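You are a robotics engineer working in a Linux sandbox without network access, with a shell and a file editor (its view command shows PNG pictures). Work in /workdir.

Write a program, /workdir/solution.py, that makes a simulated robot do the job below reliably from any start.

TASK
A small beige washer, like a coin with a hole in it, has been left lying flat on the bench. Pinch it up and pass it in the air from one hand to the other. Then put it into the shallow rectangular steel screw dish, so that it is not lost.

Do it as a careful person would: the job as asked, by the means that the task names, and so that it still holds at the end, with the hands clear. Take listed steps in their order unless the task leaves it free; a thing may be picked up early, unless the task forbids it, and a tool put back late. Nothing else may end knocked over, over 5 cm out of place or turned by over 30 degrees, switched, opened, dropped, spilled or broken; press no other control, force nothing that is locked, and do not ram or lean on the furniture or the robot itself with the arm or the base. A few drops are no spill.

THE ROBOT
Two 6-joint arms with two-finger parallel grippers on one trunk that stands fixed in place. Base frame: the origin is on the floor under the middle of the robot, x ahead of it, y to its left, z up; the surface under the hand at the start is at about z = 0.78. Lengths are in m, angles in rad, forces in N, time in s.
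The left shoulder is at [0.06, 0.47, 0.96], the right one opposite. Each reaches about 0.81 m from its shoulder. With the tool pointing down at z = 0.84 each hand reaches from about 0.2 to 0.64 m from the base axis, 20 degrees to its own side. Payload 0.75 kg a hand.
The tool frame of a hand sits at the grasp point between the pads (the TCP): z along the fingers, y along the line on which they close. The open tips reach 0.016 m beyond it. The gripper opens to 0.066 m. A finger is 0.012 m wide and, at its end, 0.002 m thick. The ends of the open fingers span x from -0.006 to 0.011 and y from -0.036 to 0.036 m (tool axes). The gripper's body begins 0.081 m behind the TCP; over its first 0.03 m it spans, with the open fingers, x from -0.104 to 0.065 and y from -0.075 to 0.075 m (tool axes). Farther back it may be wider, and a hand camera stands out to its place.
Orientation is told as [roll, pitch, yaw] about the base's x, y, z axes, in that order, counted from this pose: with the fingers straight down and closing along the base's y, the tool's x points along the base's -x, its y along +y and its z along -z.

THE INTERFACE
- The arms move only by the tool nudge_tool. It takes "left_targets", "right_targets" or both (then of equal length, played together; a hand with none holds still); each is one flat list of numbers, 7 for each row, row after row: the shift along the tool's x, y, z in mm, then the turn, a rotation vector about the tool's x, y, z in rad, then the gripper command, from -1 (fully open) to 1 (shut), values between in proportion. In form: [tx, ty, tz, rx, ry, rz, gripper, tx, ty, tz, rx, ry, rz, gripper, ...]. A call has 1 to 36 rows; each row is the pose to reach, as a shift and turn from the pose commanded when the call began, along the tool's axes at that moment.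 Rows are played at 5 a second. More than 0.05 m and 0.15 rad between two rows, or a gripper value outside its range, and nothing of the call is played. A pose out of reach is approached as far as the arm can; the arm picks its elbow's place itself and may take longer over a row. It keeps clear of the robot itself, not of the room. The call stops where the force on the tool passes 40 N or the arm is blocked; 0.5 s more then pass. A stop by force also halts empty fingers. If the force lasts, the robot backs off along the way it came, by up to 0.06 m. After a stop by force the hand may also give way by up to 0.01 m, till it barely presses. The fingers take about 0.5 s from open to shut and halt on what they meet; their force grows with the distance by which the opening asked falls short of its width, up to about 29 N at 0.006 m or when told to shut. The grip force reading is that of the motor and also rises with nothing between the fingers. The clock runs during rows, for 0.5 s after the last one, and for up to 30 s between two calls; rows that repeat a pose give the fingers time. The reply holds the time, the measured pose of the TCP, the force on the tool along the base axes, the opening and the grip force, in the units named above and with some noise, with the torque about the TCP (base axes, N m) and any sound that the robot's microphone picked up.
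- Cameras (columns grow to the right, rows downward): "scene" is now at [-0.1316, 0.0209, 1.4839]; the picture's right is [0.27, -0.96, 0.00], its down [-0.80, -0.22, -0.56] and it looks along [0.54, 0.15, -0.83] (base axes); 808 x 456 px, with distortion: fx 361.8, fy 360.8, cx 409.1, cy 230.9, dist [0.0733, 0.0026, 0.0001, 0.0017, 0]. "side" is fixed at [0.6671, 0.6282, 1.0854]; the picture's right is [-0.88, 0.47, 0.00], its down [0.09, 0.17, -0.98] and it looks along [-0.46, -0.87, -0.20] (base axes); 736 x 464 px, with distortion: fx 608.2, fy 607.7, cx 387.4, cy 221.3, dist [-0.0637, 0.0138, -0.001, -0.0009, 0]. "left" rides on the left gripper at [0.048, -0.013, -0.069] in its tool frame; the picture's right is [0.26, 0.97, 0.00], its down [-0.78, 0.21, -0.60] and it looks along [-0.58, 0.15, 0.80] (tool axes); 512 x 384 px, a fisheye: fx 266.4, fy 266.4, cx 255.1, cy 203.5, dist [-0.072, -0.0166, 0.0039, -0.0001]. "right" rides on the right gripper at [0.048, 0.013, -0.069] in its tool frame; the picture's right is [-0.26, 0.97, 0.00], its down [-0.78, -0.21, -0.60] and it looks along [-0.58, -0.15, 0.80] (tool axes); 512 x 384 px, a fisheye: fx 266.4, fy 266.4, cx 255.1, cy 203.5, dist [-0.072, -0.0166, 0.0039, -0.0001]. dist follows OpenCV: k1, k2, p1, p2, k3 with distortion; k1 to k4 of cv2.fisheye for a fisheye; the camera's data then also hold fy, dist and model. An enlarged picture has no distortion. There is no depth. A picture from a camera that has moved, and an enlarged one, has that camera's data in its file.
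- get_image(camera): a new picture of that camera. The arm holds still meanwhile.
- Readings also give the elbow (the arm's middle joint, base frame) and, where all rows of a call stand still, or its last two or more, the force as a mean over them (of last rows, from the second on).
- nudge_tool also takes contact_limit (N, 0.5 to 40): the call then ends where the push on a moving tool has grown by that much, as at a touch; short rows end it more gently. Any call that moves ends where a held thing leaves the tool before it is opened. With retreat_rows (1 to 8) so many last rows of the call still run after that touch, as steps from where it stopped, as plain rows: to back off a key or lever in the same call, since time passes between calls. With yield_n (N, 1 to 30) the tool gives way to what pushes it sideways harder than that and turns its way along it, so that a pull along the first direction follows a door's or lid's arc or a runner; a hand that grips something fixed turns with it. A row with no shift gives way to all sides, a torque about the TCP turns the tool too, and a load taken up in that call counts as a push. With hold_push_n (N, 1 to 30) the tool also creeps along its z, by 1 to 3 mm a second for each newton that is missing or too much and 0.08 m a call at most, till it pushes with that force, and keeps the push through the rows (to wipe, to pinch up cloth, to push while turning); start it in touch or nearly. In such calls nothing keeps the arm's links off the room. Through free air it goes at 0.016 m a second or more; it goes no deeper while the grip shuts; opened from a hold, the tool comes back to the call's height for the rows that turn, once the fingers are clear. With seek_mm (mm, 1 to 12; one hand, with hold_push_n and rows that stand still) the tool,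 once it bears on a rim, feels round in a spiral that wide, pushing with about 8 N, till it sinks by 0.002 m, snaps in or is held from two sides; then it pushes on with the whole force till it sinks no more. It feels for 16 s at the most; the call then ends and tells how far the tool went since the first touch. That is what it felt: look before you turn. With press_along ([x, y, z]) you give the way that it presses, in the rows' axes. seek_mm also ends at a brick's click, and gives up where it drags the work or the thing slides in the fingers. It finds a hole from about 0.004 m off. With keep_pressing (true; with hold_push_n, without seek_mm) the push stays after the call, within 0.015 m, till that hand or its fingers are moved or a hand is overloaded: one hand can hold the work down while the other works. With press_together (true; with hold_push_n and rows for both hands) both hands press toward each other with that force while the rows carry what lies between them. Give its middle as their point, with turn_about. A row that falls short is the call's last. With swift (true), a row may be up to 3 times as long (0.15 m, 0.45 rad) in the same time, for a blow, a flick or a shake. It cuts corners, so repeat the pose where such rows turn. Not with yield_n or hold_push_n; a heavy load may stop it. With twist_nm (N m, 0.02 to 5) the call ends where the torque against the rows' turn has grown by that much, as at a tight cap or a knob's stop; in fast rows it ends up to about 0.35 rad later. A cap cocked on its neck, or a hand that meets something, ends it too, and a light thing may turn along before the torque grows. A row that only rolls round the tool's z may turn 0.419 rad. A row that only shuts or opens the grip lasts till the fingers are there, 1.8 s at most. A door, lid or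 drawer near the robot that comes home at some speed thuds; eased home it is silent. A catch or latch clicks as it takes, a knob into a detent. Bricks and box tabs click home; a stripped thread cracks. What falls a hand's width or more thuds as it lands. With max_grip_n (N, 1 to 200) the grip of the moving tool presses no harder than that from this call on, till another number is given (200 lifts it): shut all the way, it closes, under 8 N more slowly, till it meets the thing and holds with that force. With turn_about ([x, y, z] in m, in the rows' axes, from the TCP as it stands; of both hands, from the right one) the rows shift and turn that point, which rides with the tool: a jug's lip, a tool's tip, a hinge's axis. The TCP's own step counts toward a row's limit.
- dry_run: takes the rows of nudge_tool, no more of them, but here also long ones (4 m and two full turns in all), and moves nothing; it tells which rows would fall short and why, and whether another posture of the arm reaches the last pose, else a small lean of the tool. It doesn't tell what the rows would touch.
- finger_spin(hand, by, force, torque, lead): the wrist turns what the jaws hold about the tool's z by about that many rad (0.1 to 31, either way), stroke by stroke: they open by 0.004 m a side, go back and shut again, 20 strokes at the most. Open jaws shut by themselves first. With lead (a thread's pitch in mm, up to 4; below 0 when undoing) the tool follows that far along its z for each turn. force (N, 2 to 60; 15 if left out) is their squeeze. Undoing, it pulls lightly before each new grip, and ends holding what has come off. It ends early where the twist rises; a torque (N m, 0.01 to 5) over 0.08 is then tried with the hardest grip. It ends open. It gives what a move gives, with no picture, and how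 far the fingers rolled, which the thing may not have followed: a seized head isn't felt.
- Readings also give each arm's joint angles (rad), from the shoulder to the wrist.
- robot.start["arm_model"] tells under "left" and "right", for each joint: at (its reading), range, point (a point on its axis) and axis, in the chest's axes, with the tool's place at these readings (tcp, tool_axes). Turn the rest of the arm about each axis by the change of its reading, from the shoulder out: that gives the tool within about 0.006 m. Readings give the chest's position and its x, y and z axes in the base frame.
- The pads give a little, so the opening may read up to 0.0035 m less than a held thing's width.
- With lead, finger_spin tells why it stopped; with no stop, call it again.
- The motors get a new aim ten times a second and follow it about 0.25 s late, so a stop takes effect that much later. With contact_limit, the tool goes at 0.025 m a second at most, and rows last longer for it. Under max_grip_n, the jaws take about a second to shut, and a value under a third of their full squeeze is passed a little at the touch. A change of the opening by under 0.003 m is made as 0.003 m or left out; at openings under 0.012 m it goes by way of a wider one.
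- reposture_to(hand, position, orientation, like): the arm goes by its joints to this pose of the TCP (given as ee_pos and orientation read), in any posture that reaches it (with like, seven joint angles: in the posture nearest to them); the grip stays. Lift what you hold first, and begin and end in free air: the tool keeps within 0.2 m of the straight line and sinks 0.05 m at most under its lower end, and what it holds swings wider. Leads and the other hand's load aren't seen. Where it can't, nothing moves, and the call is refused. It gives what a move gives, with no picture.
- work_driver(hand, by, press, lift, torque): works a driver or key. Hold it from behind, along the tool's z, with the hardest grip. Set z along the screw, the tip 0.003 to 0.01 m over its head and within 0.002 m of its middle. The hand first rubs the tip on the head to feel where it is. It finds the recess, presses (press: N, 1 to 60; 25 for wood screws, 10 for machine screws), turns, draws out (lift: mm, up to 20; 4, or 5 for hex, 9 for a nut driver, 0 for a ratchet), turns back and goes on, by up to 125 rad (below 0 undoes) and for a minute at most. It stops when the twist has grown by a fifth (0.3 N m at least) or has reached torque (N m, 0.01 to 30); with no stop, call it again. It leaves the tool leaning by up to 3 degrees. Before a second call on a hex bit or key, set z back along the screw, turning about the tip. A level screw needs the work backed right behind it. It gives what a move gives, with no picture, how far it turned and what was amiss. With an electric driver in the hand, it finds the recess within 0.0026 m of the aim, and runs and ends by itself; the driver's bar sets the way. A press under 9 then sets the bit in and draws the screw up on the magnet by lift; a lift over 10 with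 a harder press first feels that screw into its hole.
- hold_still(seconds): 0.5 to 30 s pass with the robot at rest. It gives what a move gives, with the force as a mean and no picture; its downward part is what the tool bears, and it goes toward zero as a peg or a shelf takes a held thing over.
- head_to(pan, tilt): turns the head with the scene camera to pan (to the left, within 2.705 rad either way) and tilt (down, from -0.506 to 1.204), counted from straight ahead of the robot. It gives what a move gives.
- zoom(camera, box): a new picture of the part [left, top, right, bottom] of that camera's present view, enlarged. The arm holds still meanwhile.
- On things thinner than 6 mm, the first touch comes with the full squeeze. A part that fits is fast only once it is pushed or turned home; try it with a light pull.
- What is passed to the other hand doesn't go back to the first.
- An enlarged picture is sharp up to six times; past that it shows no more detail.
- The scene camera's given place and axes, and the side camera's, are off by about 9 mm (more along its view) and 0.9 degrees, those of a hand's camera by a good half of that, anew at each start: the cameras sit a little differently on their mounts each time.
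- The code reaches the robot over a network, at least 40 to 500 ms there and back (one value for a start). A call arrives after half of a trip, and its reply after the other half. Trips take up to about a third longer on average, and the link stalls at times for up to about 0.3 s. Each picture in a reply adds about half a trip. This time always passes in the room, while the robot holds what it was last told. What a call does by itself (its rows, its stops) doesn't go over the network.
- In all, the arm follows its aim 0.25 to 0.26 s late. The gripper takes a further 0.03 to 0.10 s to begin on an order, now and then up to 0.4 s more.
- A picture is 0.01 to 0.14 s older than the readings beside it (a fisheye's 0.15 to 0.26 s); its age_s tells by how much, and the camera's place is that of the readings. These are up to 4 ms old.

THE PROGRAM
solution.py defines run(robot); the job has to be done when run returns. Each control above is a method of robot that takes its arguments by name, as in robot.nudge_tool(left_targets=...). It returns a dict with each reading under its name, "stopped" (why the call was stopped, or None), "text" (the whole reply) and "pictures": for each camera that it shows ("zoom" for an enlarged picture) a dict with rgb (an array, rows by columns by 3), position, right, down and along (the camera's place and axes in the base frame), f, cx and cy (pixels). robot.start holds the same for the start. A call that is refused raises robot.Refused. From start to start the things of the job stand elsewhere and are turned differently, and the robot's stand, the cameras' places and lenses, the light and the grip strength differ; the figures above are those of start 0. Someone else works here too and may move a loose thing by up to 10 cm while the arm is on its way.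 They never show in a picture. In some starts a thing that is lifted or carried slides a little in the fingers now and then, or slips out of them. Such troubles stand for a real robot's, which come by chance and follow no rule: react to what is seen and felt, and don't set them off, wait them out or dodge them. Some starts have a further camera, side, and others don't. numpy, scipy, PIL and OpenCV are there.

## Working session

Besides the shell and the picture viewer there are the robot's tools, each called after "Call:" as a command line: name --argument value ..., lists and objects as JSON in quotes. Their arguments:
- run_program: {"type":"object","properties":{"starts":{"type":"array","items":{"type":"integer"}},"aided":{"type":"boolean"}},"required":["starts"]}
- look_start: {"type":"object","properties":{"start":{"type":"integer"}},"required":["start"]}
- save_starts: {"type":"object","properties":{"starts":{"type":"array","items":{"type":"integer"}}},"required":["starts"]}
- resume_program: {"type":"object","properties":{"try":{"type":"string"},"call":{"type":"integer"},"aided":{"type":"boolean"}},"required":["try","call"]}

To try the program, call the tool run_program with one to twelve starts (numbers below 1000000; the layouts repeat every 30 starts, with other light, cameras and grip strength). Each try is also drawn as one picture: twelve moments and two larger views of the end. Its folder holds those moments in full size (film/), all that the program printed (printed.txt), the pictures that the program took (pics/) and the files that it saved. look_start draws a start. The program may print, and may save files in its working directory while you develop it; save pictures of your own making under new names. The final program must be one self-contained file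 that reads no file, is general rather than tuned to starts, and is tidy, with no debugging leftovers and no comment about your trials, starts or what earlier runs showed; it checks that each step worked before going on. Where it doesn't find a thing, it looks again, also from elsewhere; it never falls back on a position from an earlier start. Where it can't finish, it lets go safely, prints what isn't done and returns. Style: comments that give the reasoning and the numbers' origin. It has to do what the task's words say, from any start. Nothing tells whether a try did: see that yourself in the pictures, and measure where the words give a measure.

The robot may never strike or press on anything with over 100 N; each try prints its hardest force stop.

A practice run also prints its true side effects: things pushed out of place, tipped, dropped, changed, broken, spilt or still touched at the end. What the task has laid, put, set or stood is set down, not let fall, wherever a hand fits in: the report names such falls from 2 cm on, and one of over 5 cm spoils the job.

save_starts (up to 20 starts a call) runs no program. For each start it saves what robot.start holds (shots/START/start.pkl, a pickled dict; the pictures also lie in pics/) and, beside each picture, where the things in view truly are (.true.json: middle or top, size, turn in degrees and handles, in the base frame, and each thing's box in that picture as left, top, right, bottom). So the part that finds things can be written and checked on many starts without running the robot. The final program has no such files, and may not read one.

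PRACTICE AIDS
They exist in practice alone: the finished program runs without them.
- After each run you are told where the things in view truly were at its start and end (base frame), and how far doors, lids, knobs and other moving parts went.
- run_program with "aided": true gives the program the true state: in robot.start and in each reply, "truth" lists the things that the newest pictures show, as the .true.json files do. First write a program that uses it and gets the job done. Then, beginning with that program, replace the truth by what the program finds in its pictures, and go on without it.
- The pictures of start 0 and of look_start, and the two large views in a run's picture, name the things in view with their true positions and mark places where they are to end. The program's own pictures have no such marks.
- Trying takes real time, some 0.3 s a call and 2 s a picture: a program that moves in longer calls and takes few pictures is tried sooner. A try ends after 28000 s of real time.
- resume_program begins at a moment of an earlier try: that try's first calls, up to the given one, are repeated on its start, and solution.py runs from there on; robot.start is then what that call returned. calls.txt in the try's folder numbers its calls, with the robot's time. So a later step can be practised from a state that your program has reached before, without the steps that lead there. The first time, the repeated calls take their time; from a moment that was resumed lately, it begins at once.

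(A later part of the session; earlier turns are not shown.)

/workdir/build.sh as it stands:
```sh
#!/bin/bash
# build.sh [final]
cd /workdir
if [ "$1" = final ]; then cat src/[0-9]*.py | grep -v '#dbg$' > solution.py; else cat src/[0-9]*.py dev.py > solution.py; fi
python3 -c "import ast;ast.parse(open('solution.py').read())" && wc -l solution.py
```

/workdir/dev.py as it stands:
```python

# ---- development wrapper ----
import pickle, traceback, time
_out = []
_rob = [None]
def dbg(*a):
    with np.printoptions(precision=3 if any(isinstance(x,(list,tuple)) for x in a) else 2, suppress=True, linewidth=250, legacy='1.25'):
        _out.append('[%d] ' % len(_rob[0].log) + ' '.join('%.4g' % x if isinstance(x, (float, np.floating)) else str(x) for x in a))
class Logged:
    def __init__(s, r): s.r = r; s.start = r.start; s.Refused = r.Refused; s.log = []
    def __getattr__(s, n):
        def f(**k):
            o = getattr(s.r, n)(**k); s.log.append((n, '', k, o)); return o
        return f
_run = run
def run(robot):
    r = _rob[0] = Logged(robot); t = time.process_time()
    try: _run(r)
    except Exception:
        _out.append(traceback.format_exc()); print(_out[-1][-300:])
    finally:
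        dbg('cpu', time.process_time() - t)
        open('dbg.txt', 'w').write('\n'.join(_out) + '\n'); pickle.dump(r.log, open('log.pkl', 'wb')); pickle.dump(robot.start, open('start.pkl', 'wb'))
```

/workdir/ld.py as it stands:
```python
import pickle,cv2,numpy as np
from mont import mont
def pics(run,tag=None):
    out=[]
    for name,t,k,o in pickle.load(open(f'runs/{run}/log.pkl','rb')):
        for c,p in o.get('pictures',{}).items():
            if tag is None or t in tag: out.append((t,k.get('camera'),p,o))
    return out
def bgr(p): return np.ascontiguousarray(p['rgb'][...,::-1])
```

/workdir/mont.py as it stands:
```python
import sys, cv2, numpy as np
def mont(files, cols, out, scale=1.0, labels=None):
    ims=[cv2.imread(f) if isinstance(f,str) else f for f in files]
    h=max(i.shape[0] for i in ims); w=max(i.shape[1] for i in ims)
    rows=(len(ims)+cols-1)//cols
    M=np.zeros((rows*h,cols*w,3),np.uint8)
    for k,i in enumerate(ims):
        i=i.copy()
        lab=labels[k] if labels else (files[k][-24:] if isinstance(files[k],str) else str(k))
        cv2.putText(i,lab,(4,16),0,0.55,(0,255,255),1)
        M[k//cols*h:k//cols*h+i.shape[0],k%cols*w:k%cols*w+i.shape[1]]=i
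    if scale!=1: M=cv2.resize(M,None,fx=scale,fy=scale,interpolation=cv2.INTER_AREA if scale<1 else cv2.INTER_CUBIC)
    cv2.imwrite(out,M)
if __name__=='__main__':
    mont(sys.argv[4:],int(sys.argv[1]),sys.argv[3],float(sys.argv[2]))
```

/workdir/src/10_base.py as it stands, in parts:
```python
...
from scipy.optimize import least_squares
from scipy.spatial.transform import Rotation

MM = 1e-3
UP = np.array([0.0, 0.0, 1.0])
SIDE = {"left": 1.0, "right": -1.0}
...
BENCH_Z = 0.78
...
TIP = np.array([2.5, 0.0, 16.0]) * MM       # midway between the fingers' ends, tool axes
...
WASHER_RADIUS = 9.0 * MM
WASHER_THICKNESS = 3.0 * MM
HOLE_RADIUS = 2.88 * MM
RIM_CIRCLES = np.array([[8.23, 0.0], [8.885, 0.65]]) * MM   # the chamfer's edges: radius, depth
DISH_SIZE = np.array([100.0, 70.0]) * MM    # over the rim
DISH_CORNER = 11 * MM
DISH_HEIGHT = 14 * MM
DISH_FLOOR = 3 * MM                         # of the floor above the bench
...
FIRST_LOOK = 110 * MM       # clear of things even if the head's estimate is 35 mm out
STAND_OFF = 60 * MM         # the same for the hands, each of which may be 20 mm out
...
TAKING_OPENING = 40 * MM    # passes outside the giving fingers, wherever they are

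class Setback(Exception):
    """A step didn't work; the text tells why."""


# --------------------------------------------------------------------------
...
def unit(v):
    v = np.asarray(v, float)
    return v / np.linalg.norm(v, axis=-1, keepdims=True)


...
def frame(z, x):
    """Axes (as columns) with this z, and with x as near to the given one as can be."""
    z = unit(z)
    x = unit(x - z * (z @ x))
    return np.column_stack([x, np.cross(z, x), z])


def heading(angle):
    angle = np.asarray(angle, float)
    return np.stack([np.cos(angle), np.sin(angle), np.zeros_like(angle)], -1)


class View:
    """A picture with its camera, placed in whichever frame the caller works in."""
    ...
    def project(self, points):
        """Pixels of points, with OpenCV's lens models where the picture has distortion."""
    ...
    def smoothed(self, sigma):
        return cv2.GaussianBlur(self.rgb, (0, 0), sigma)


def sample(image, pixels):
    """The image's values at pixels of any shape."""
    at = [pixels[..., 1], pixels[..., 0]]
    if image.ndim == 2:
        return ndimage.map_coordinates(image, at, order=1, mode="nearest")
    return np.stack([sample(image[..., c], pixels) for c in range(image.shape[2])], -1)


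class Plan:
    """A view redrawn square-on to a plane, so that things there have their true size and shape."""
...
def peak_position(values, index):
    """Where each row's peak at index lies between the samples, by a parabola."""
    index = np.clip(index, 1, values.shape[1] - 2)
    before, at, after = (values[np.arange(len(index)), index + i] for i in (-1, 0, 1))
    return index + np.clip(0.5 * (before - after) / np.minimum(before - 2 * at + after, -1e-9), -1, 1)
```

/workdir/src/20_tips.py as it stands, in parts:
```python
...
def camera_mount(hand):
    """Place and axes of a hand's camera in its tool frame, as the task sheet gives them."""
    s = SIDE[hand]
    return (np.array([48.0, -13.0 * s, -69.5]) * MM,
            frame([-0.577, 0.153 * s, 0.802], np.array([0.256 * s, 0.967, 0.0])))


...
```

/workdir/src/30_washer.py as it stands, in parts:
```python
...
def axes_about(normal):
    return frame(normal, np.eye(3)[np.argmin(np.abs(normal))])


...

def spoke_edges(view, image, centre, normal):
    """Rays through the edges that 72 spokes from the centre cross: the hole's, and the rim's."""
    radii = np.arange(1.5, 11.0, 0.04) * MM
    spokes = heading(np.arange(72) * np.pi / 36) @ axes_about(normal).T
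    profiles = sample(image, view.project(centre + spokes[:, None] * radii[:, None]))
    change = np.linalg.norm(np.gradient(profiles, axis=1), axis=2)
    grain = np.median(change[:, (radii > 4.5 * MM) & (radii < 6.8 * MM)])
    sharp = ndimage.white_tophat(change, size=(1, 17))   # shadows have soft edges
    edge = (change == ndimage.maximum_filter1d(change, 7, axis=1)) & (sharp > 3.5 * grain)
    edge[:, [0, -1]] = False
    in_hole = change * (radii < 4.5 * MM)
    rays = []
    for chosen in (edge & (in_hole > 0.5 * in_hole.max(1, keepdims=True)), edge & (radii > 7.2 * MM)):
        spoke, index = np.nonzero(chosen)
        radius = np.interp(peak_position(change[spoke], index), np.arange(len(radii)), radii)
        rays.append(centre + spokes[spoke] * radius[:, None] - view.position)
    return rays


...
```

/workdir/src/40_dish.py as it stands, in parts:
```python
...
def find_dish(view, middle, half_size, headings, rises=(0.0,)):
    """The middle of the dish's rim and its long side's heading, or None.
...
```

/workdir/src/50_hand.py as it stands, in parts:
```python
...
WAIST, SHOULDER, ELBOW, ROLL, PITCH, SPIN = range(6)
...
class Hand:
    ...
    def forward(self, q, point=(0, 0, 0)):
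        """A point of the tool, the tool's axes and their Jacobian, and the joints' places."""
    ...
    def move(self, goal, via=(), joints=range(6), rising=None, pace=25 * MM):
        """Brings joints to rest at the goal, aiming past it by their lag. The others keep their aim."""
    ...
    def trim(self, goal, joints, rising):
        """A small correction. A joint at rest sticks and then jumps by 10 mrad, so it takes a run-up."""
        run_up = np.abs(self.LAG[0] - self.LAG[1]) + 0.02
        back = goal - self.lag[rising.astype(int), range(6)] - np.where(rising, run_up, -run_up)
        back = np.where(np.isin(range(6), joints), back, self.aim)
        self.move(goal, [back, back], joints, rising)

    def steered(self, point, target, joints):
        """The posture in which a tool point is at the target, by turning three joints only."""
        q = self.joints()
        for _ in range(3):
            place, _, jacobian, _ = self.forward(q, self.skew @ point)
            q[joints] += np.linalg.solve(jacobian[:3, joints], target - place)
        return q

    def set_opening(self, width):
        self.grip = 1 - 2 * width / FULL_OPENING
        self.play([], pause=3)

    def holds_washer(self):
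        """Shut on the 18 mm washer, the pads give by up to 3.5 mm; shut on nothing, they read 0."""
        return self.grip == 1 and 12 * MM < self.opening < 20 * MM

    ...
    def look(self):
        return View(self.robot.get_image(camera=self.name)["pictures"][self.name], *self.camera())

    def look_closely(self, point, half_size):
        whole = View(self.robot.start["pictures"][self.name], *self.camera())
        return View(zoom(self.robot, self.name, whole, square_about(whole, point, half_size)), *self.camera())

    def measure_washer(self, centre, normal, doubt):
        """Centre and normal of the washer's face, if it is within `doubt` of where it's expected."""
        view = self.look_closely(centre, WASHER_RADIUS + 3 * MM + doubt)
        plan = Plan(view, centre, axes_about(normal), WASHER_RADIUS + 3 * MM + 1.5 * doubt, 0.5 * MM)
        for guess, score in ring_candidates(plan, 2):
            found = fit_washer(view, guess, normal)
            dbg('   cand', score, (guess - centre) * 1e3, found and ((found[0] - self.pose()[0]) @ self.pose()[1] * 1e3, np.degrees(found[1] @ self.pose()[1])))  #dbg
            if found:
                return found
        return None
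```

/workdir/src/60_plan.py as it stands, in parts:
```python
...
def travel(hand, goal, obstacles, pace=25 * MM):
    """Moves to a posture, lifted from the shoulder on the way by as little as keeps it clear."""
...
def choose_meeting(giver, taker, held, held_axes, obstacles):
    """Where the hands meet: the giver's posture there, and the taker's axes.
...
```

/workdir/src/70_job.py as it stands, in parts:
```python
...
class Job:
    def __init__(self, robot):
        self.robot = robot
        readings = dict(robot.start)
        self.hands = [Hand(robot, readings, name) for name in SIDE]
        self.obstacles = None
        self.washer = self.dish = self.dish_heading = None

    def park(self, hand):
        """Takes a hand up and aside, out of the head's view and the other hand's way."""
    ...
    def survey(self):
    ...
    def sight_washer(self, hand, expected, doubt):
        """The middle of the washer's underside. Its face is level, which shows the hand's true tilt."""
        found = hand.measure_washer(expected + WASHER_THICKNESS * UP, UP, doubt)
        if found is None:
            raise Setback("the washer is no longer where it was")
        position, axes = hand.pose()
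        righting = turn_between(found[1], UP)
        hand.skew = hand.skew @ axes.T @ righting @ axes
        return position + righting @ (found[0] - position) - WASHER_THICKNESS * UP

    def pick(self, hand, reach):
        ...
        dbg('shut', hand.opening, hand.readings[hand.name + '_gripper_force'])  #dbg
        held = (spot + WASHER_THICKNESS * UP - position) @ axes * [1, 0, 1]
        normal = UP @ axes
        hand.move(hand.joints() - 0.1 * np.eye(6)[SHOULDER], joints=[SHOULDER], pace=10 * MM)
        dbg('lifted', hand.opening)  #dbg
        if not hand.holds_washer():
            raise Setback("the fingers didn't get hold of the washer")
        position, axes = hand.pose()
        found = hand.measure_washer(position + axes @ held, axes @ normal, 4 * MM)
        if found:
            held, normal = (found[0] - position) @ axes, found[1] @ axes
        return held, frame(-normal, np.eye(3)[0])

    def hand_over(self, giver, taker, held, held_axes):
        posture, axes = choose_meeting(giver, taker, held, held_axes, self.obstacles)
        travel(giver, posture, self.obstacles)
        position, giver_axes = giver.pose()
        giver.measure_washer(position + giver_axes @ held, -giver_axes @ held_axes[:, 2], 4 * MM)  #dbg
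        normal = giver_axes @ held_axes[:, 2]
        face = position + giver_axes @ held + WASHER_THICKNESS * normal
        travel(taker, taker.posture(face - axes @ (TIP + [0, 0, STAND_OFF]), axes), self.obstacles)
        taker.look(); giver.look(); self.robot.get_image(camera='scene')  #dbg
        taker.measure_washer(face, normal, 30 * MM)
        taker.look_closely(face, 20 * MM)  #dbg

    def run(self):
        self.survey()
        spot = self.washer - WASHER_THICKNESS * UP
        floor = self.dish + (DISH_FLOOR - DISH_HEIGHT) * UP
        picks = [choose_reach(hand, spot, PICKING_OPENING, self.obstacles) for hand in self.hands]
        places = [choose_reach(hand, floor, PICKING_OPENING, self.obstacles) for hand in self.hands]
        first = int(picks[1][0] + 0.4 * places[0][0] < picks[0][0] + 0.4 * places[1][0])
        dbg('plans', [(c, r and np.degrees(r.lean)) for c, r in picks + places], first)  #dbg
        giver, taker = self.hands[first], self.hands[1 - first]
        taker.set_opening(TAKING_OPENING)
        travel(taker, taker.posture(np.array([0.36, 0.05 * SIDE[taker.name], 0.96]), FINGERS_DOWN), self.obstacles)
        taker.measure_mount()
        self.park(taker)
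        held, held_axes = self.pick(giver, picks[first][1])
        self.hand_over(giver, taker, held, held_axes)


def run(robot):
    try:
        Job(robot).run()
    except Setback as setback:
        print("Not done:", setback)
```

```bash
cd /workdir; cat runs/008_start2/dbg.txt | tail -12; echo; cat runs/008_start3/dbg.txt; cat > sheet.py <<'E'
import sys
from ld import *
def sheet(run,sel=None,cols=5,w=320,out='v/a.png'):
    L=pickle.load(open(f'runs/{run}/log.pkl','rb')); ims=[];lab=[]
    for i,(n,t,k,o) in enumerate(L):
        for c,p in o.get('pictures',{}).items():
            if sel and not (sel[0]<=i+1<=sel[1]): continue
            im=bgr(p); s=w/max(im.shape[:2]); ims.append(cv2.resize(im,None,fx=s,fy=s,interpolation=cv2.INTER_AREA)); lab.append(f"{i+1} {k['camera']}")
    mont(ims,cols,out,1.0,lab)
if __name__=='__main__':
    a=sys.argv; sheet(a[1],(int(a[2]),int(a[3])) if len(a)>3 else None,int(a[4]) if len(a)>4 else 5,int(a[5]) if len(a)>5 else 320,a[6] if len(a)>6 else 'v/a.png')
E
python3 sheet.py 008_start3 0 99 4 384
```

```text
[16]    fit 72 112 [ 0.19  0.59 -0.1   0.    0.  ]
[16]    cand 0.2733 [-1. -0.  0.] (array([-1.506,  1.016, 59.71 ]), array([ -9.101,  -0.251, -56.568]))
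[17]   move right err mrad [  0.      3.846 -13.622   0.956   7.45   -0.   ] tip [0.797 1.955 1.837] F [-13.2, -21.2, 2.4]
[18]    fit 72 111 [ 0.63  0.78 -0.6  -0.   -0.  ]
[18]    cand 0.2708 [-0.5 -1.   0. ] (array([ 6.448, -0.532, 40.615]), array([ -9.854,   0.2  , -56.442]))
[19]   move right err mrad [ 0.    -0.    -0.     0.399  6.016  0.   ] tip [ 3.805  6.248 28.685] F [-4.8, -8.5, 1.3]
[20]   move right err mrad [-0.    -8.007 -0.     0.     0.    -0.   ] tip [-0.227  1.373  5.6  ] F [-11.4, -17.6, 9.2]
[21]    fit 6 15 [  5.29   5.28 -11.99  -0.2   -0.22]
[21]    cand 0.03087 [-5.5 -9.   0. ] None
[21]    fit 13 7 [-10.33 -11.74  20.42  -0.08  -0.14]
[21]    cand 0.026 [-11.   -1.5   0. ] None
[21] cpu 14.41

[1]   move left err mrad [ -5.412 -31.033   6.599   9.343  -8.145  -5.903] tip [-2.908  1.747  5.863] F [6.8, -7.6, 7.6]
[2]   move right err mrad [ -5.487 -26.992   1.524  -0.276  -6.078  -5.851] tip [-0.818 -2.669  6.348] F [7.3, 9.5, 8.5]
[5] survey [(array([ 0.358, -0.062,  0.783]), 0.25672537), (array([ 0.619, -0.275,  0.783]), 0.0939464), (array([ 0.619, -0.307,  0.783]), 0.07173596)] 0.8562 [0.491 0.005 0.794] 1.571
[5] plans [(2.5050277855694754, -25.0), (0.022706500804009367, 0.0), (2.885438842178381, -20.0), (3.2187804216043583, -25.0)] 1
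[7]   move left err mrad [-0.535 -9.568  9.45  -2.114 -5.381  0.881] tip [0.078 1.145 2.088] F [-11.3, 16.9, -2.8]
[8]  mount left [-0.58  0.03 -0.93]
[9]   move left err mrad [ -2.64  -12.769  -4.14   13.372   0.827   0.098] tip [-2.249 -0.932  4.496] F [6.9, -7.4, 4.6]
[11]   move right err mrad [-1.703  0.976  0.049  6.668  5.3   -0.054] tip [-1.16  -0.659 -0.477] F [-10.9, -16.5, -1.4]
[12]  mount right [-9.23 -2.37 19.1 ]
[13] first look [(array([ 0.356, -0.063,  0.783]), 0.25035954)]
[14]    fit 72 133 [ 0.47 -0.33  1.18 -0.01 -0.01]
[14]    cand 0.2694 [-1.   0.5  0. ] (array([  2.919,  -0.037, 121.347]), array([  1.203,  -0.136, -57.283]))
[15]   move right err mrad [ 2.203  1.968 -5.202 -4.591  0.34   0.579] tip [0.668 1.262 0.447] F [2.7, 3.4, 5.2]
[16]    fit 72 133 [ 0.82 -0.42 -0.6  -0.01  0.  ]
[16]    cand 0.26 [-1.  1.  0.] (array([ 3.808, -0.234, 64.041]), array([ -0.03 ,   0.177, -57.295]))
[17]   move right err mrad [-0.211  2.509 -2.972 -3.195  0.95  -2.47 ] tip [ 0.852 -0.059 -0.46 ] F [4.0, 3.7, 5.9]
[18]    fit 72 123 [ 0.55 -0.31 -0.01  0.   -0.  ]
[18]    cand 0.2455 [-0.5  0.5  0. ] (array([ 3.239,  0.445, 37.551]), array([ -0.242,  -0.389, -57.294]))
[19]   move right err mrad [ 0.    -0.     0.     4.101  3.956  0.   ] tip [ 2.178  5.899 22.927] F [0.6, 0.2, 2.3]
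[20]   move right err mrad [ 0.    -0.     0.    -1.97  -0.246 -0.   ] tip [ 4.36   5.878 22.407] F [4.9, 4.3, 2.7]
[21]   move right err mrad [ -0.    -11.701   0.      0.      0.      0.   ] tip [-0.61  -0.003  5.111] F [-6.1, -10.7, 10.4]
[22]    fit 72 122 [-0.74  0.54 -0.36 -0.    0.  ]
[22]    cand 0.1524 [ 0.5 -0.5  0. ] (array([ 0.503,  1.274, 12.407]), array([  0.601,  -1.073, -57.283]))
[22] landed miss [-2.03 -1.34  0.55] roll -1.073 z 0.7803
[23]   move right err mrad [ 0.     8.174 -0.    -0.     0.     0.   ] tip [-1.276 -1.49  -3.879] F [6.1, 7.3, -5.5]
[24]    fit 72 134 [ 0.61 -0.46  0.3   0.    0.  ]
[24]    cand 0.1988 [-0.5  0.5  0. ] (array([ 4.094, -1.855, 28.38 ]), array([ -0.716,   0.019, -57.291]))
[25]   move right err mrad [ 0.    -0.    -0.    -2.49   6.246 -0.   ] tip [ 2.571  3.632 16.181] F [4.3, 6.2, -7.0]
[26]   move right err mrad [ 0.    -0.     0.     1.247 -3.164  0.   ] tip [ 3.237  5.259 16.67 ] F [5.2, 7.7, -6.4]
[27]   move right err mrad [ 0.    -7.395 -0.     0.     0.    -0.   ] tip [-0.244  1.711  4.86 ] F [-7.4, -10.4, 13.1]
[28]    fit 72 125 [-0.55  0.57 -0.45  0.   -0.  ]
[28]    cand 0.1516 [ 0.5 -0.5  0. ] (array([ 1.079, -0.308, 12.29 ]), array([  0.367,  -1.051, -57.285]))
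[28] landed miss [-1.44  0.24  0.71] roll -1.051 z 0.7801
[29] shut 0.0164 26.1
[30]   move right err mrad [-0.     2.812  0.    -0.    -0.    -0.   ] tip [ 0.215 -1.85  -2.364] F [8.9, 14.8, -4.4]
[30] lifted 0.0164
[31]    fit 72 102 [ 0.6  -0.26  1.15 -0.02  0.02]
[31]    cand 0.1302 [0.    0.498 0.04 ] (array([ 0.354,  0.125, 11.152]), array([  1.322,   0.108, -57.28 ]))
[31]    meeting 34.41 0.14 0 0 -1
[31]    meeting 4.731 0.14 0 0.4 -1
[31]    meeting 3.032 0.14 0.06 0.4 -1
[31]    meeting 1.584 0.14 0.12 0 -1
[31]    meeting 1.52 0.19 0.12 0 -1
[32]   move right err mrad [ 2.69  16.822 -2.674 -7.787 -6.67   7.902] tip [ -1.29    1.279 -11.913] F [2.3, 2.6, 4.0]
[33]    fit 44 100 [-0.05  0.08 -1.04 -0.   -0.  ]
[33]    cand 0.1592 [0.   0.02 1.  ] None
[33]    fit 18 9 [-21.13  28.21 -12.33   0.16   0.26]
[33]    cand 0.02121 [-17.    -0.23  -9.5 ] None
[34]   move left err mrad [ 6.817  6.664 -2.651  6.122 10.527  4.76 ] tip [-1.261 -2.212  0.724] F [3.1, -1.0, 5.2]
[38]    cand 0.02233 [  7.    -0.39 -20.5 ] None
[38]    fit 5 18 [0.18 2.38 0.2  0.1  0.04]
[38]    cand 0.0207 [-45.    -0.01   5.  ] None
[39] cpu 17.67
```

View /workdir/v/a.png

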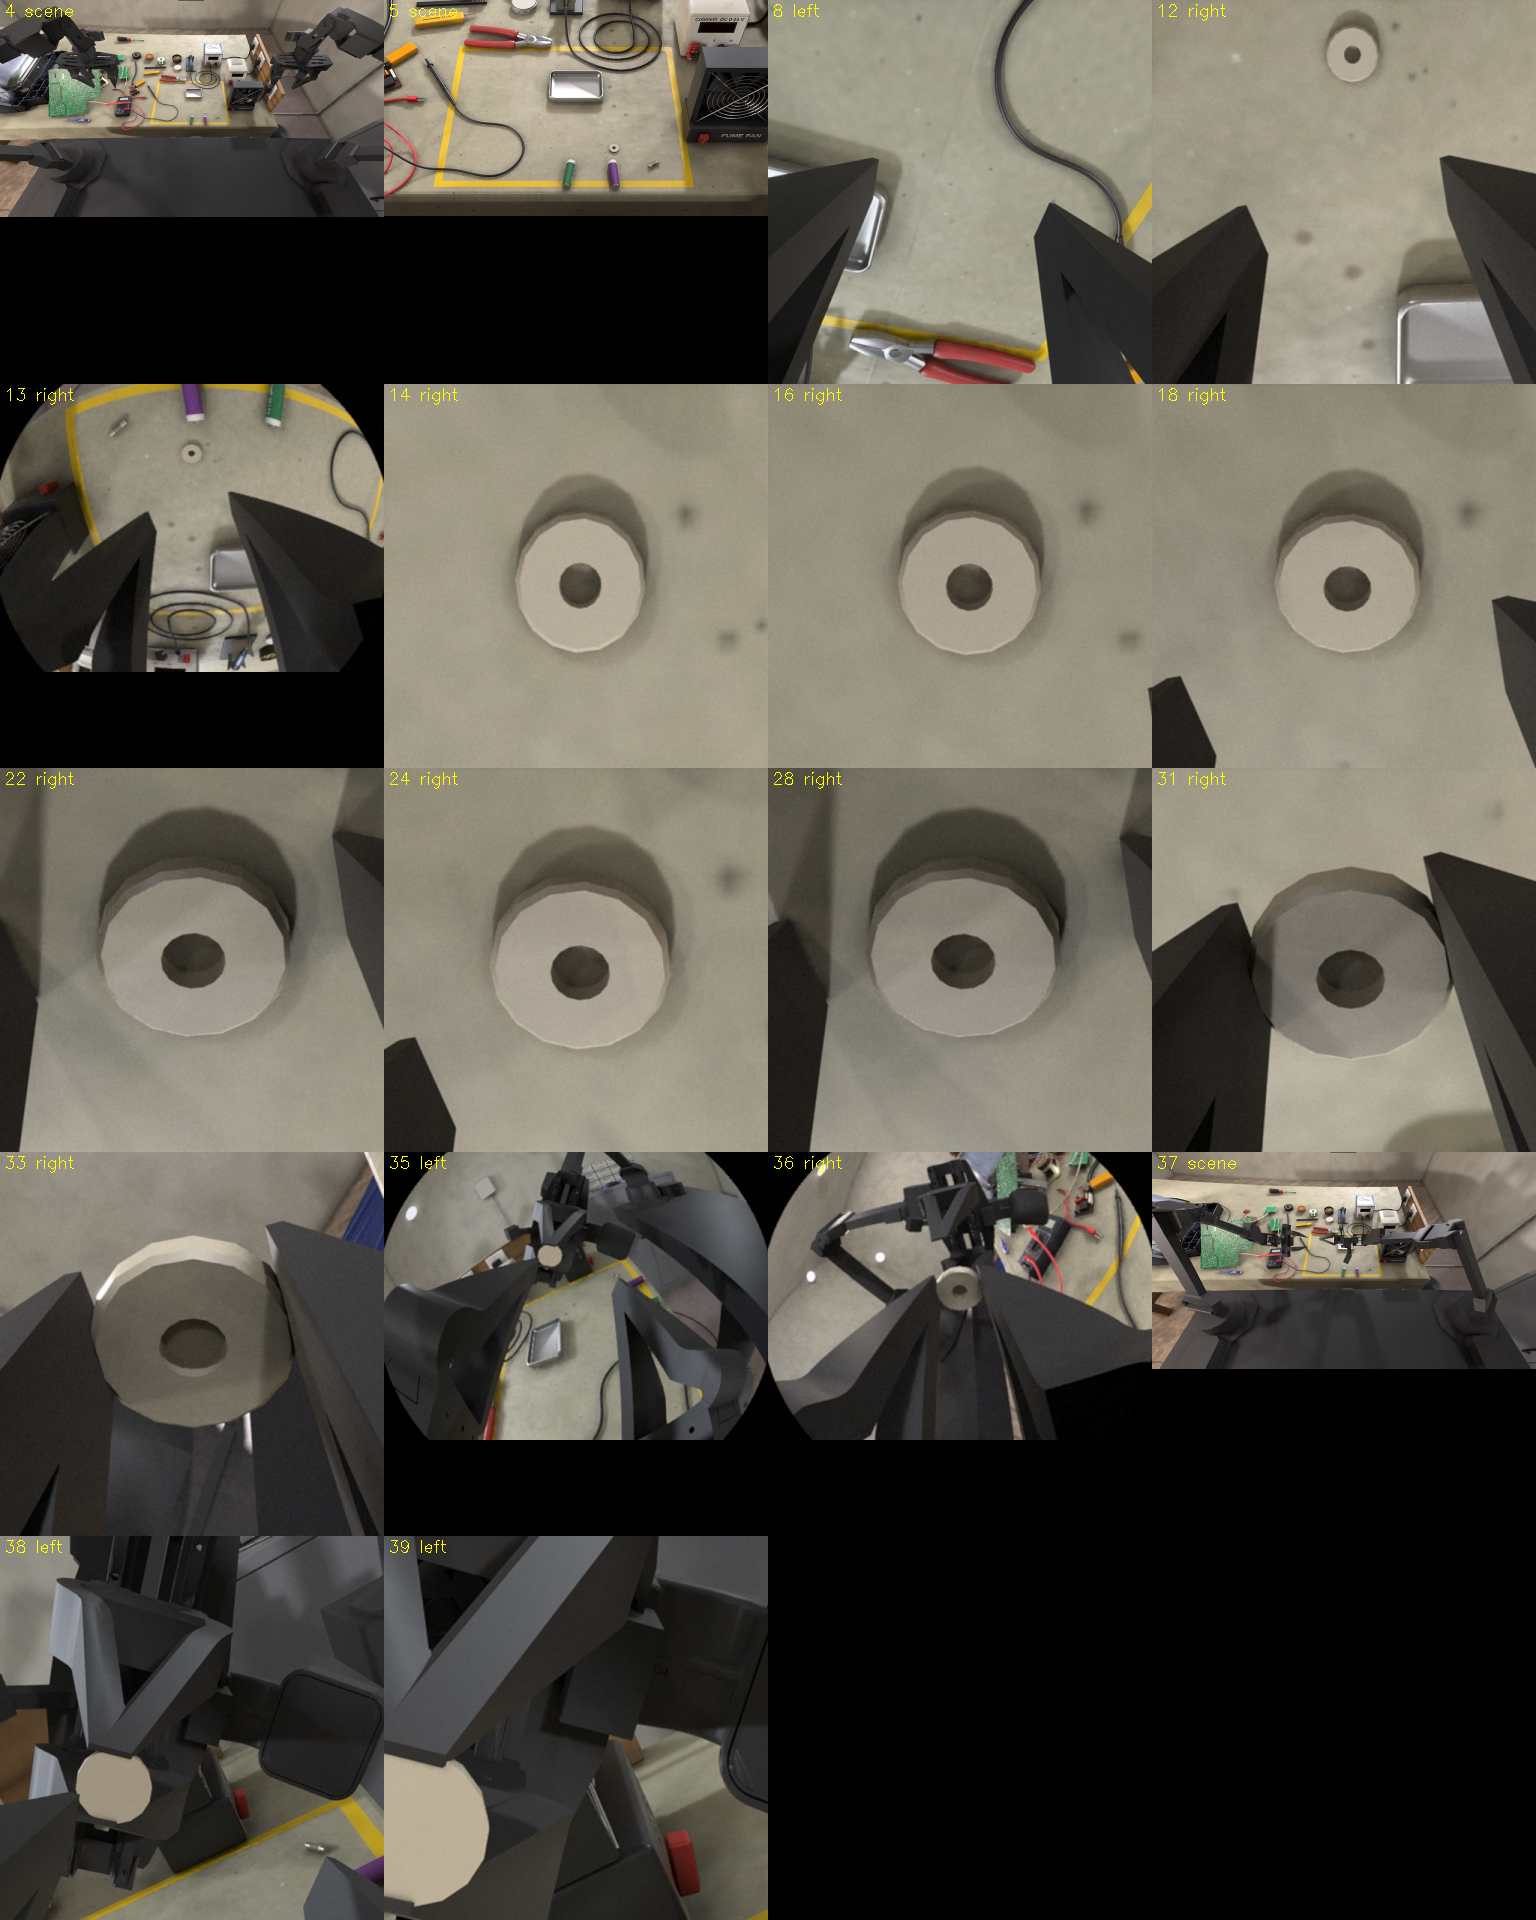

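```bash
cd /workdir; head -14 runs/008_start2/dbg.txt; python3 sheet.py 008_start2 12 99 3 384
```

```text
[1]   move left err mrad [ -7.25  -24.062   8.475  -0.269 -13.45   -6.052] tip [0.051 2.492 3.552] F [7.0, -8.3, 9.3]
[2]   move right err mrad [ -5.035 -18.356  -7.308  12.072  -5.594  -5.031] tip [-0.753  1.071  6.87 ] F [8.5, 8.7, 8.8]
[5] survey [(array([0.384, 0.02 , 0.783]), 0.26413006), (array([ 0.619, -0.266,  0.783]), 0.0827137), (array([ 0.618, -0.298,  0.783]), 0.069013305)] 0.8044 [0.491 0.01  0.794] 1.571
[5] plans [(0.09053495713332609, -5.0), (0.5769321807172408, -10.0), (2.31860259703217, -20.0), (3.5709791110358657, -25.0)] 1
[7]   move left err mrad [-3.011  8.086 -9.607 -0.     6.733 -2.188] tip [ 1.761  0.472 -1.294] F [-13.5, 20.0, -4.3]
[8]  mount left [-4.12  6.49 -2.13]
[9]   move left err mrad [ -5.926 -12.941   0.7    -0.     -7.685 -11.051] tip [0.939 1.202 3.066] F [7.1, -9.4, 6.7]
[11]   move right err mrad [  0.858  -5.153  13.939  -0.    -11.434   0.229] tip [ 0.298 -1.24  -1.287] F [-11.0, -16.5, -1.2]
[12]  mount right [-0.37  2.42  0.37]
[13] first look [(array([0.383, 0.007, 0.783]), 0.2698683)]
[14]    fit 72 109 [-0.18 -0.18  1.6  -0.02  0.03]
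[14]    cand 0.2775 [-0.5  0.5  0. ] (array([ 14.135,  -3.18 , 118.889]), array([-10.943,   1.169, -56.229]))
[15]   move right err mrad [ 1.764  4.763  5.645 -5.369  6.28   2.153] tip [-1.967 -3.089 -4.657] F [1.5, 2.0, 5.0]
[16]    fit 72 112 [ 0.19  0.59 -0.1   0.    0.  ]
```

View /workdir/v/a.png

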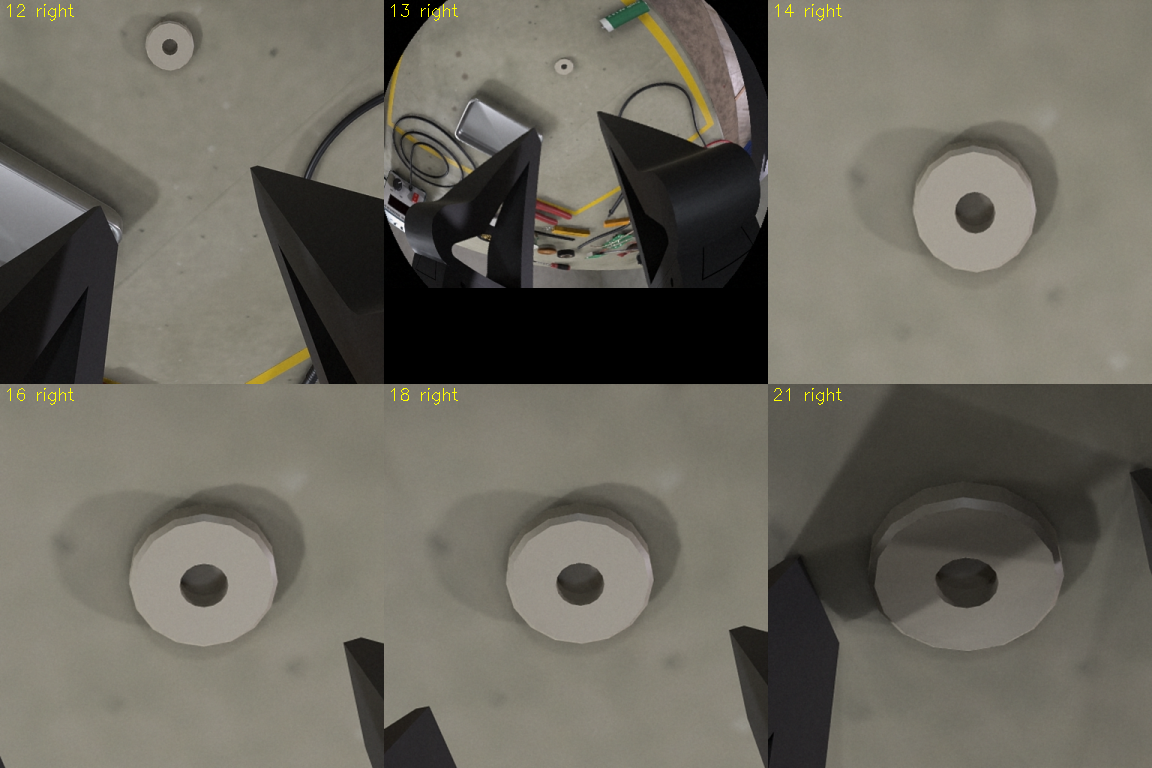

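```bash
cd /workdir; python3 - <<'E'
s=open('src/10_base.py').read()
s=s.replace('''RIM_CIRCLES = np.array([[8.23, 0.0], [8.885, 0.65]]) * MM   # the chamfer's edges: radius, depth
''','''# The edges round its rim, each as mean radius and depth behind the face that is looked at.
# One face is chamfered and shows the hole; the other looks like a plain disc.
HOLED_FACE = np.array([[8.23, 0.0], [8.885, 0.65]]) * MM
PLAIN_FACE = np.array([[8.885, 0.0], [8.885, 2.35]]) * MM
''')
open('src/10_base.py','w').write(s)

s=open('src/30_washer.py').read()
i=s.index('def spoke_edges')
s=s[:i]+'''def circle_guess(view, centre, normal, radii, doubt):
    """Where, within `doubt` of the centre, edges run best along circles of these radii.

    Only the edges' direction counts, since the fingers' shadows fall across the washer.
    """
    plan = Plan(view, centre, axes_about(normal), WASHER_RADIUS + 2 * MM + 1.3 * doubt, 0.3 * MM)
    down, right = np.gradient(cv2.GaussianBlur(plan.grey, (0, 0), 0.7))
    slope = right + 1j * down
    edges = slope ** 2 / (np.abs(slope) ** 2 + (4 * np.median(np.abs(slope[plan.valid])) + 0.1) ** 2) * plan.valid
    offsets = np.arange(-40, 41) * plan.pitch
    spokes = offsets + 1j * offsets[:, None]
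    most = doubt / np.linalg.norm(centre - view.position)
    best = (-1.0, None)
    for scale in np.linspace(1 - most, 1 + most, 2 * int(most / 0.025) + 3):
        rings = [np.exp(-((np.abs(spokes) - scale * radius) / plan.pitch) ** 2) for radius in radii]
        kernel = sum(ring / ring.sum() for ring in rings) * np.exp(-2j * np.angle(spokes))
        score = fftconvolve(edges, kernel, "same").real
        row, column = np.unravel_index(score.argmax(), score.shape)
        if score[row, column] > best[0]:
            best = (score[row, column], view.position + (plan.point([column, row]) - view.position) / scale)
    dbg('   guess', best[0] / len(radii), (best[1] - centre) * 1e3)  #dbg
    return best[1]


def spoke_edges(view, image, centre, normal):
    """Rays through the edges that 72 spokes from the centre cross: the hole's, and the rim's."""
    radii = np.arange(1.5, 11.0, 0.04) * MM
    spokes = heading(np.arange(72) * np.pi / 36) @ axes_about(normal).T
    profiles = sample(image, view.project(centre + spokes[:, None] * radii[:, None]))
    change = np.linalg.norm(np.gradient(profiles, axis=1), axis=2)
    grain = np.median(change[:, (radii > 4.5 * MM) & (radii < 6.8 * MM)])
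    sharp = ndimage.white_tophat(change, size=(1, 17))   # most shadows have soft edges
    edge = (change == ndimage.maximum_filter1d(change, 7, axis=1)) & (sharp > 3.5 * grain)
    edge[:, [0, -1]] = False
    in_hole = change * (radii < 4.5 * MM)
    rays = []
    for chosen in (edge & (in_hole > 0.4 * in_hole.max(1, keepdims=True)), edge & (radii > 7.2 * MM)):
        spoke, index = np.nonzero(chosen)
        radius = np.interp(peak_position(change[spoke], index), np.arange(len(radii)), radii)
        rays.append(centre + spokes[spoke] * radius[:, None] - view.position)
    return rays


def fit_washer(view, centre, normal, doubt, holed):
    """Centre and normal of the washer's face, near those expected; None if it isn't there.

    The ring's size tells its distance to about 0.5 mm, and its ellipse the normal to a degree.
    """
    circles = HOLED_FACE if holed else PLAIN_FACE
    centre = circle_guess(view, centre, normal, [circles[0, 0]] + [HOLE_RADIUS] * holed, doubt)
    distance = np.linalg.norm(centre - view.position)
    image = view.smoothed(max(0.7, 0.08 * MM * view.focal[0] / distance))
    across = axes_about(normal)[:, :2]

    def pose(x):
        return centre + x[:3] * MM, unit(normal + across @ x[3:])

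    def off_circle(x, rays, radius, depth):
        c, n = pose(x)
        c = c - view.position - depth * n
        reach = np.linalg.norm(rays * (c @ n / (rays @ n))[:, None] - c, axis=1)
        # Reckoned at the guess's distance, or a nearer ring would always fit better.
        return (reach - radius) * distance / np.linalg.norm(c)

    def misfits(x):
        face, behind = (off_circle(x, rim, *circle) for circle in circles)
        shows = (face > 0) & (np.abs(behind) < face)   # the edge behind only shows outside the face
        return off_circle(x, hole, HOLE_RADIUS, 0.0)[:len(hole) * holed], np.where(shows, behind, face)

    # Each stage: how far off (mm) edges of the hole and of the rim still count, and how far the
    # normal may stray. The hole's strong edge comes first; it tells the chamfer's two apart.
    stages = ([(0.3, 100, 0.012), (0.05, 100, 0.012)] if holed else [(100, 0.25, 0.02)]) + [(0.05, 0.15, 0.06), (0.05, 0.08, 0.06)]
    x = np.zeros(5)
    for hole_slack, rim_slack, lean in stages:
        hole, rim = spoke_edges(view, image, *pose(x))

        def residuals(x):
            on_hole, on_rim = misfits(x)
            return np.r_[on_hole / (hole_slack * MM), on_rim / (rim_slack * MM), x[:3] / 5, x[3:] / lean]

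        x = least_squares(residuals, x, loss="cauchy", x_scale="jac").x
    on_hole, on_rim = (np.sum(np.abs(misfit) < 0.12 * MM) for misfit in misfits(x))
    dbg('   fit', on_hole, on_rim, x)  #dbg
    DEBUG.update(pose=pose(x), rays=(hole[:len(hole) * holed], rim), mis=misfits(x), n=(on_hole, on_rim))  #dbg
    return pose(x) if on_hole >= 30 * holed and on_rim >= 40 else None
'''
open('src/30_washer.py','w').write(s)
s=open('src/10_base.py').read()
s=s.replace("from scipy.spatial","from scipy.signal import fftconvolve\nfrom scipy.spatial").replace("MM = 1e-3\n","DEBUG = {}  #dbg\nMM = 1e-3\n")
open('src/10_base.py','w').write(s)

s=open('src/50_hand.py').read()
i=s.index('    def measure_washer')
s=s[:i]+'''    def measure_washer(self, centre, normal, doubt, holed):
        """Centre and normal of the washer's face, if it is within `doubt` of where it's expected."""
        view = self.look_closely(centre, WASHER_RADIUS + 3 * MM + doubt)
        case('washer', view.position, view.axes, centre, normal, doubt, holed)  #dbg
        found = fit_washer(view, centre, normal, doubt, holed)
        dbg('   seen', found and ((found[0] - self.pose()[0]) @ self.pose()[1] * 1e3, np.degrees(found[1] @ self.pose()[1])))  #dbg
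        return found
'''
open('src/50_hand.py','w').write(s)

s=open('src/70_job.py').read()
s=s.replace("UP, UP, doubt)","UP, UP, doubt, self.hole_up)").replace("axes @ normal, 4 * MM)","axes @ normal, 4 * MM, self.hole_up)")
s=s.replace("        self.obstacles = None\n","        self.obstacles = None\n        self.hole_up = True\n")
a=s.index("    def hand_over"); b=s.index("    def run(self)")
s=s[:a]+'''    def hand_over(self, giver, taker, held, held_axes):
        posture, axes = choose_meeting(giver, taker, held, held_axes, self.obstacles)
        travel(giver, posture, self.obstacles)
        if not giver.holds_washer():
            raise Setback("the washer slipped out of the giving hand")
        position, giver_axes = giver.pose()
        normal = giver_axes @ held_axes[:, 2]
        face = position + giver_axes @ held + WASHER_THICKNESS * normal

        def sight(doubt):
            found = taker.measure_washer(face, normal, doubt, not self.hole_up)
            if found is None:
                raise Setback("the taking hand doesn't see the washer")
            return found

        travel(taker, taker.posture(face - axes @ (TIP + [0, 0, STAND_OFF]), axes), self.obstacles)
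        face, normal = sight(35 * MM)
        for back in (30 * MM, 12 * MM):
            axes = frame(-normal, axes[:, 0])
            taker.move(taker.posture(face - axes @ (TIP + [0, 0, back]), axes))
            face, normal = sight(8 * MM)
        point = TIP - [0, 0, TAKING_DEPTH]
        jacobian = taker.forward(taker.joints(), point)[2]
        joints = [WAIST, ROLL, PITCH]
        rising = jacobian[:3].T @ axes[:, 2] > 0
        for _ in range(6):
            goal = taker.steered(point, face, joints)
            step = np.abs(goal - taker.joints()) * np.linalg.norm(jacobian[:3], axis=0)
            taker.trim(goal, np.nonzero(step > 0.8 * MM)[0], rising)
            face, normal = sight(5 * MM)
            position, axes = taker.pose()
            miss = (face - position) @ axes - point
            dbg('meeting miss', miss * 1e3)  #dbg
            if np.all(np.abs(miss) < np.array([1.3, 1.8, 1.8]) * MM):
                break
        else:
            raise Setback("the hands didn't line up")
        taker.set_opening(0.0)
        dbg('taken', taker.opening, giver.opening)  #dbg
        taker.look_closely(face, 25 * MM); giver.look_closely(giver.pose()[0] + giver.pose()[1] @ TIP, 25 * MM)  #dbg
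        if not taker.holds_washer():
            raise Setback("the taking hand didn't get hold of the washer")
        giver.set_opening(TAKING_OPENING)
        position, axes = giver.pose()
        giver.move(giver.posture(position - axes[:, 2] * STAND_OFF, axes), pace=12 * MM)
        dbg('given', taker.opening, giver.opening)  #dbg
        taker.look_closely(face, 25 * MM)  #dbg
        self.park(giver)

    def put_down(self, hand, reach):
        floor = self.dish + (DISH_FLOOR - DISH_HEIGHT) * UP
        travel(hand, hand.posture(reach.position(floor, FIRST_LOOK), reach.axes), self.obstacles)
        for back in (50 * MM, 25 * MM):
            view = hand.look()
            case('dish', view.position, view.axes, self.dish, self.dish_heading)  #dbg
            score, self.dish, self.dish_heading = find_dish(view, self.dish, 0.11, self.dish_heading + np.radians([-8, -4, 0, 4, 8]), np.arange(-24, 25, 6) * MM)
            dbg('dish', score, self.dish * 1e3, self.dish_heading)  #dbg
            floor = self.dish + (DISH_FLOOR - DISH_HEIGHT) * UP
            floor[2] = max(floor[2], BENCH_Z)
            hand.move(hand.posture(reach.position(floor, back), reach.axes))
        view = hand.look()  #dbg
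        case('dish', view.position, view.axes, self.dish, self.dish_heading)  #dbg
        for _ in range(8):
            goal = hand.joints() + 0.02 * np.eye(6)[SHOULDER]
            lag = hand.lag.copy()
            hand.move(goal, joints=[SHOULDER], pace=6 * MM)
            hand.lag = lag
            dbg('down', (hand.pose()[0] + hand.pose()[1] @ reach.foot) * 1e3)  #dbg
            if goal[SHOULDER] - hand.joints()[SHOULDER] > 0.014:
                break
        view = hand.look()  #dbg
        case('dish', view.position, view.axes, self.dish, self.dish_heading)  #dbg
        hand.set_opening(26 * MM)
        hand.move(hand.joints() - 0.1 * np.eye(6)[SHOULDER], joints=[SHOULDER], pace=10 * MM)
        view = hand.look()  #dbg
        case('dish', view.position, view.axes, self.dish, self.dish_heading)  #dbg
        self.survey()

'''+s[b:]
s=s.replace("        self.hand_over(giver, taker, held, held_axes)\n","        self.hand_over(giver, taker, held, held_axes)\n        self.put_down(taker, places[1 - first][1])\n")
open('src/70_job.py','w').write(s)
s=open('src/10_base.py').read()
s=s.replace("\n\n\nclass Setback","\nTAKING_DEPTH = 7.5 * MM     # of the washer's near face behind the taking fingertips\n\n\nclass Setback")
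open('src/10_base.py','w').write(s)
s=open('dev.py').read()
s=s.replace("class Logged","_cases = []\ndef case(kind, *a): _cases.append((len(_rob[0].log), kind, a))\nclass Logged").replace("pickle.dump(robot.start,","pickle.dump(_cases, open('cases.pkl', 'wb')); pickle.dump(robot.start,")
open('dev.py','w').write(s)
E
cat > lib.py <<'E'
import pickle,time,sys,glob,os
VERB=[False]
def dbg(*a):
    if VERB[0]: print(*a)
def case(*a): pass
for f in sorted(glob.glob('/workdir/src/[0-9]*.py')): exec(compile(open(f).read(),f,'exec'))
from mont import mont
np.set_printoptions(linewidth=220,suppress=True,precision=2)
def load(run,n): return pickle.load(open(f'/workdir/runs/{run}/{n}.pkl','rb'))
def picture(log,i): return list(log[i-1][3]['pictures'].values())[0]
def overlay(v,size=320):
    D=DEBUG; c=D['pose'][0]; u=v.project(c); k=int(14*MM*v.focal[0]/np.linalg.norm(c-v.position)); s=size/(2*k)
    im=cv2.getRectSubPix(np.ascontiguousarray(v.picture['rgb'][...,::-1]),(2*k,2*k),(float(u[0]),float(u[1]))); im=cv2.resize(im,(size,size))
    for rr,m in zip(D['rays'],D['mis']):
        for p,e in zip(v.project(v.position+rr),m): cv2.circle(im,tuple(int(a) for a in np.round((p-u+k)*s-0.5)),1,(0,255,0) if abs(e)<0.12e-3 else (0,0,255),-1)
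    return im
E
cat > t1.py <<'E'
from lib import *
VERB[0]=True; ims=[]
for run,i,h,mo,c,n,d,holed in (('008_start3',38,'left',[-0.58,0.03,-0.93],[2.5,0,76],[0,0,-1],35,False),('008_start3',33,'right',[-9.23,-2.37,19.1],[0.3,0,11],[0,0,-1],4,True),('008_start3',31,'right',[-9.23,-2.37,19.1],[0.3,0,11],[0,0,-1],4,True),('008_start2',21,'right',[-0.37,2.42,0.37],[5,0,13],[-0.17,0,-1],5,True)):
    p,A=camera_mount(h); v=View(picture(load(run,'log'),i),p+np.array(mo)*MM,A); t=time.time()
    r=fit_washer(v,np.array(c)*MM,unit(n),d*MM,holed); print(r and (r[0]*1e3,np.degrees(r[1])),time.time()-t); ims.append(overlay(v,400))
mont(ims,4,'v/a.png')
E
python3 t1.py; ./build.sh
```

```text
   guess 0.8280975302197509 [-13.57 -16.48 -12.22]
   fit 0 61 [-0.94  0.08  1.79  0.08 -0.1 ]
(array([-12.02, -16.4 ,  65.57]), array([  4.74,   5.74, -56.81])) 0.6337413787841797
   guess 0.6498139932986312 [ 0.39  0.78 -1.1 ]
   fit 49 99 [-0.7  -0.21  1.15  0.02  0.  ]
(array([-0.  ,  0.57, 11.05]), array([  1.31,  -0.17, -57.28])) 0.16579961776733398
   guess 0.7668595794338919 [-0.3  0.6 -0. ]
   fit 72 102 [ 0.02 -0.03  0.02  0.03  0.  ]
(array([ 0.02,  0.57, 11.02]), array([  1.6 ,  -0.19, -57.27])) 0.1186370849609375
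   guess 0.7000164596601843 [-2.54 -0.92 -2.14]
   fit 65 111 [-0.72 -0.43  1.35  0.02  0.01]
(array([ 1.75, -1.35, 12.21]), array([ -8.86,   1.14, -56.6 ])) 0.12047529220581055
980 solution.py
```

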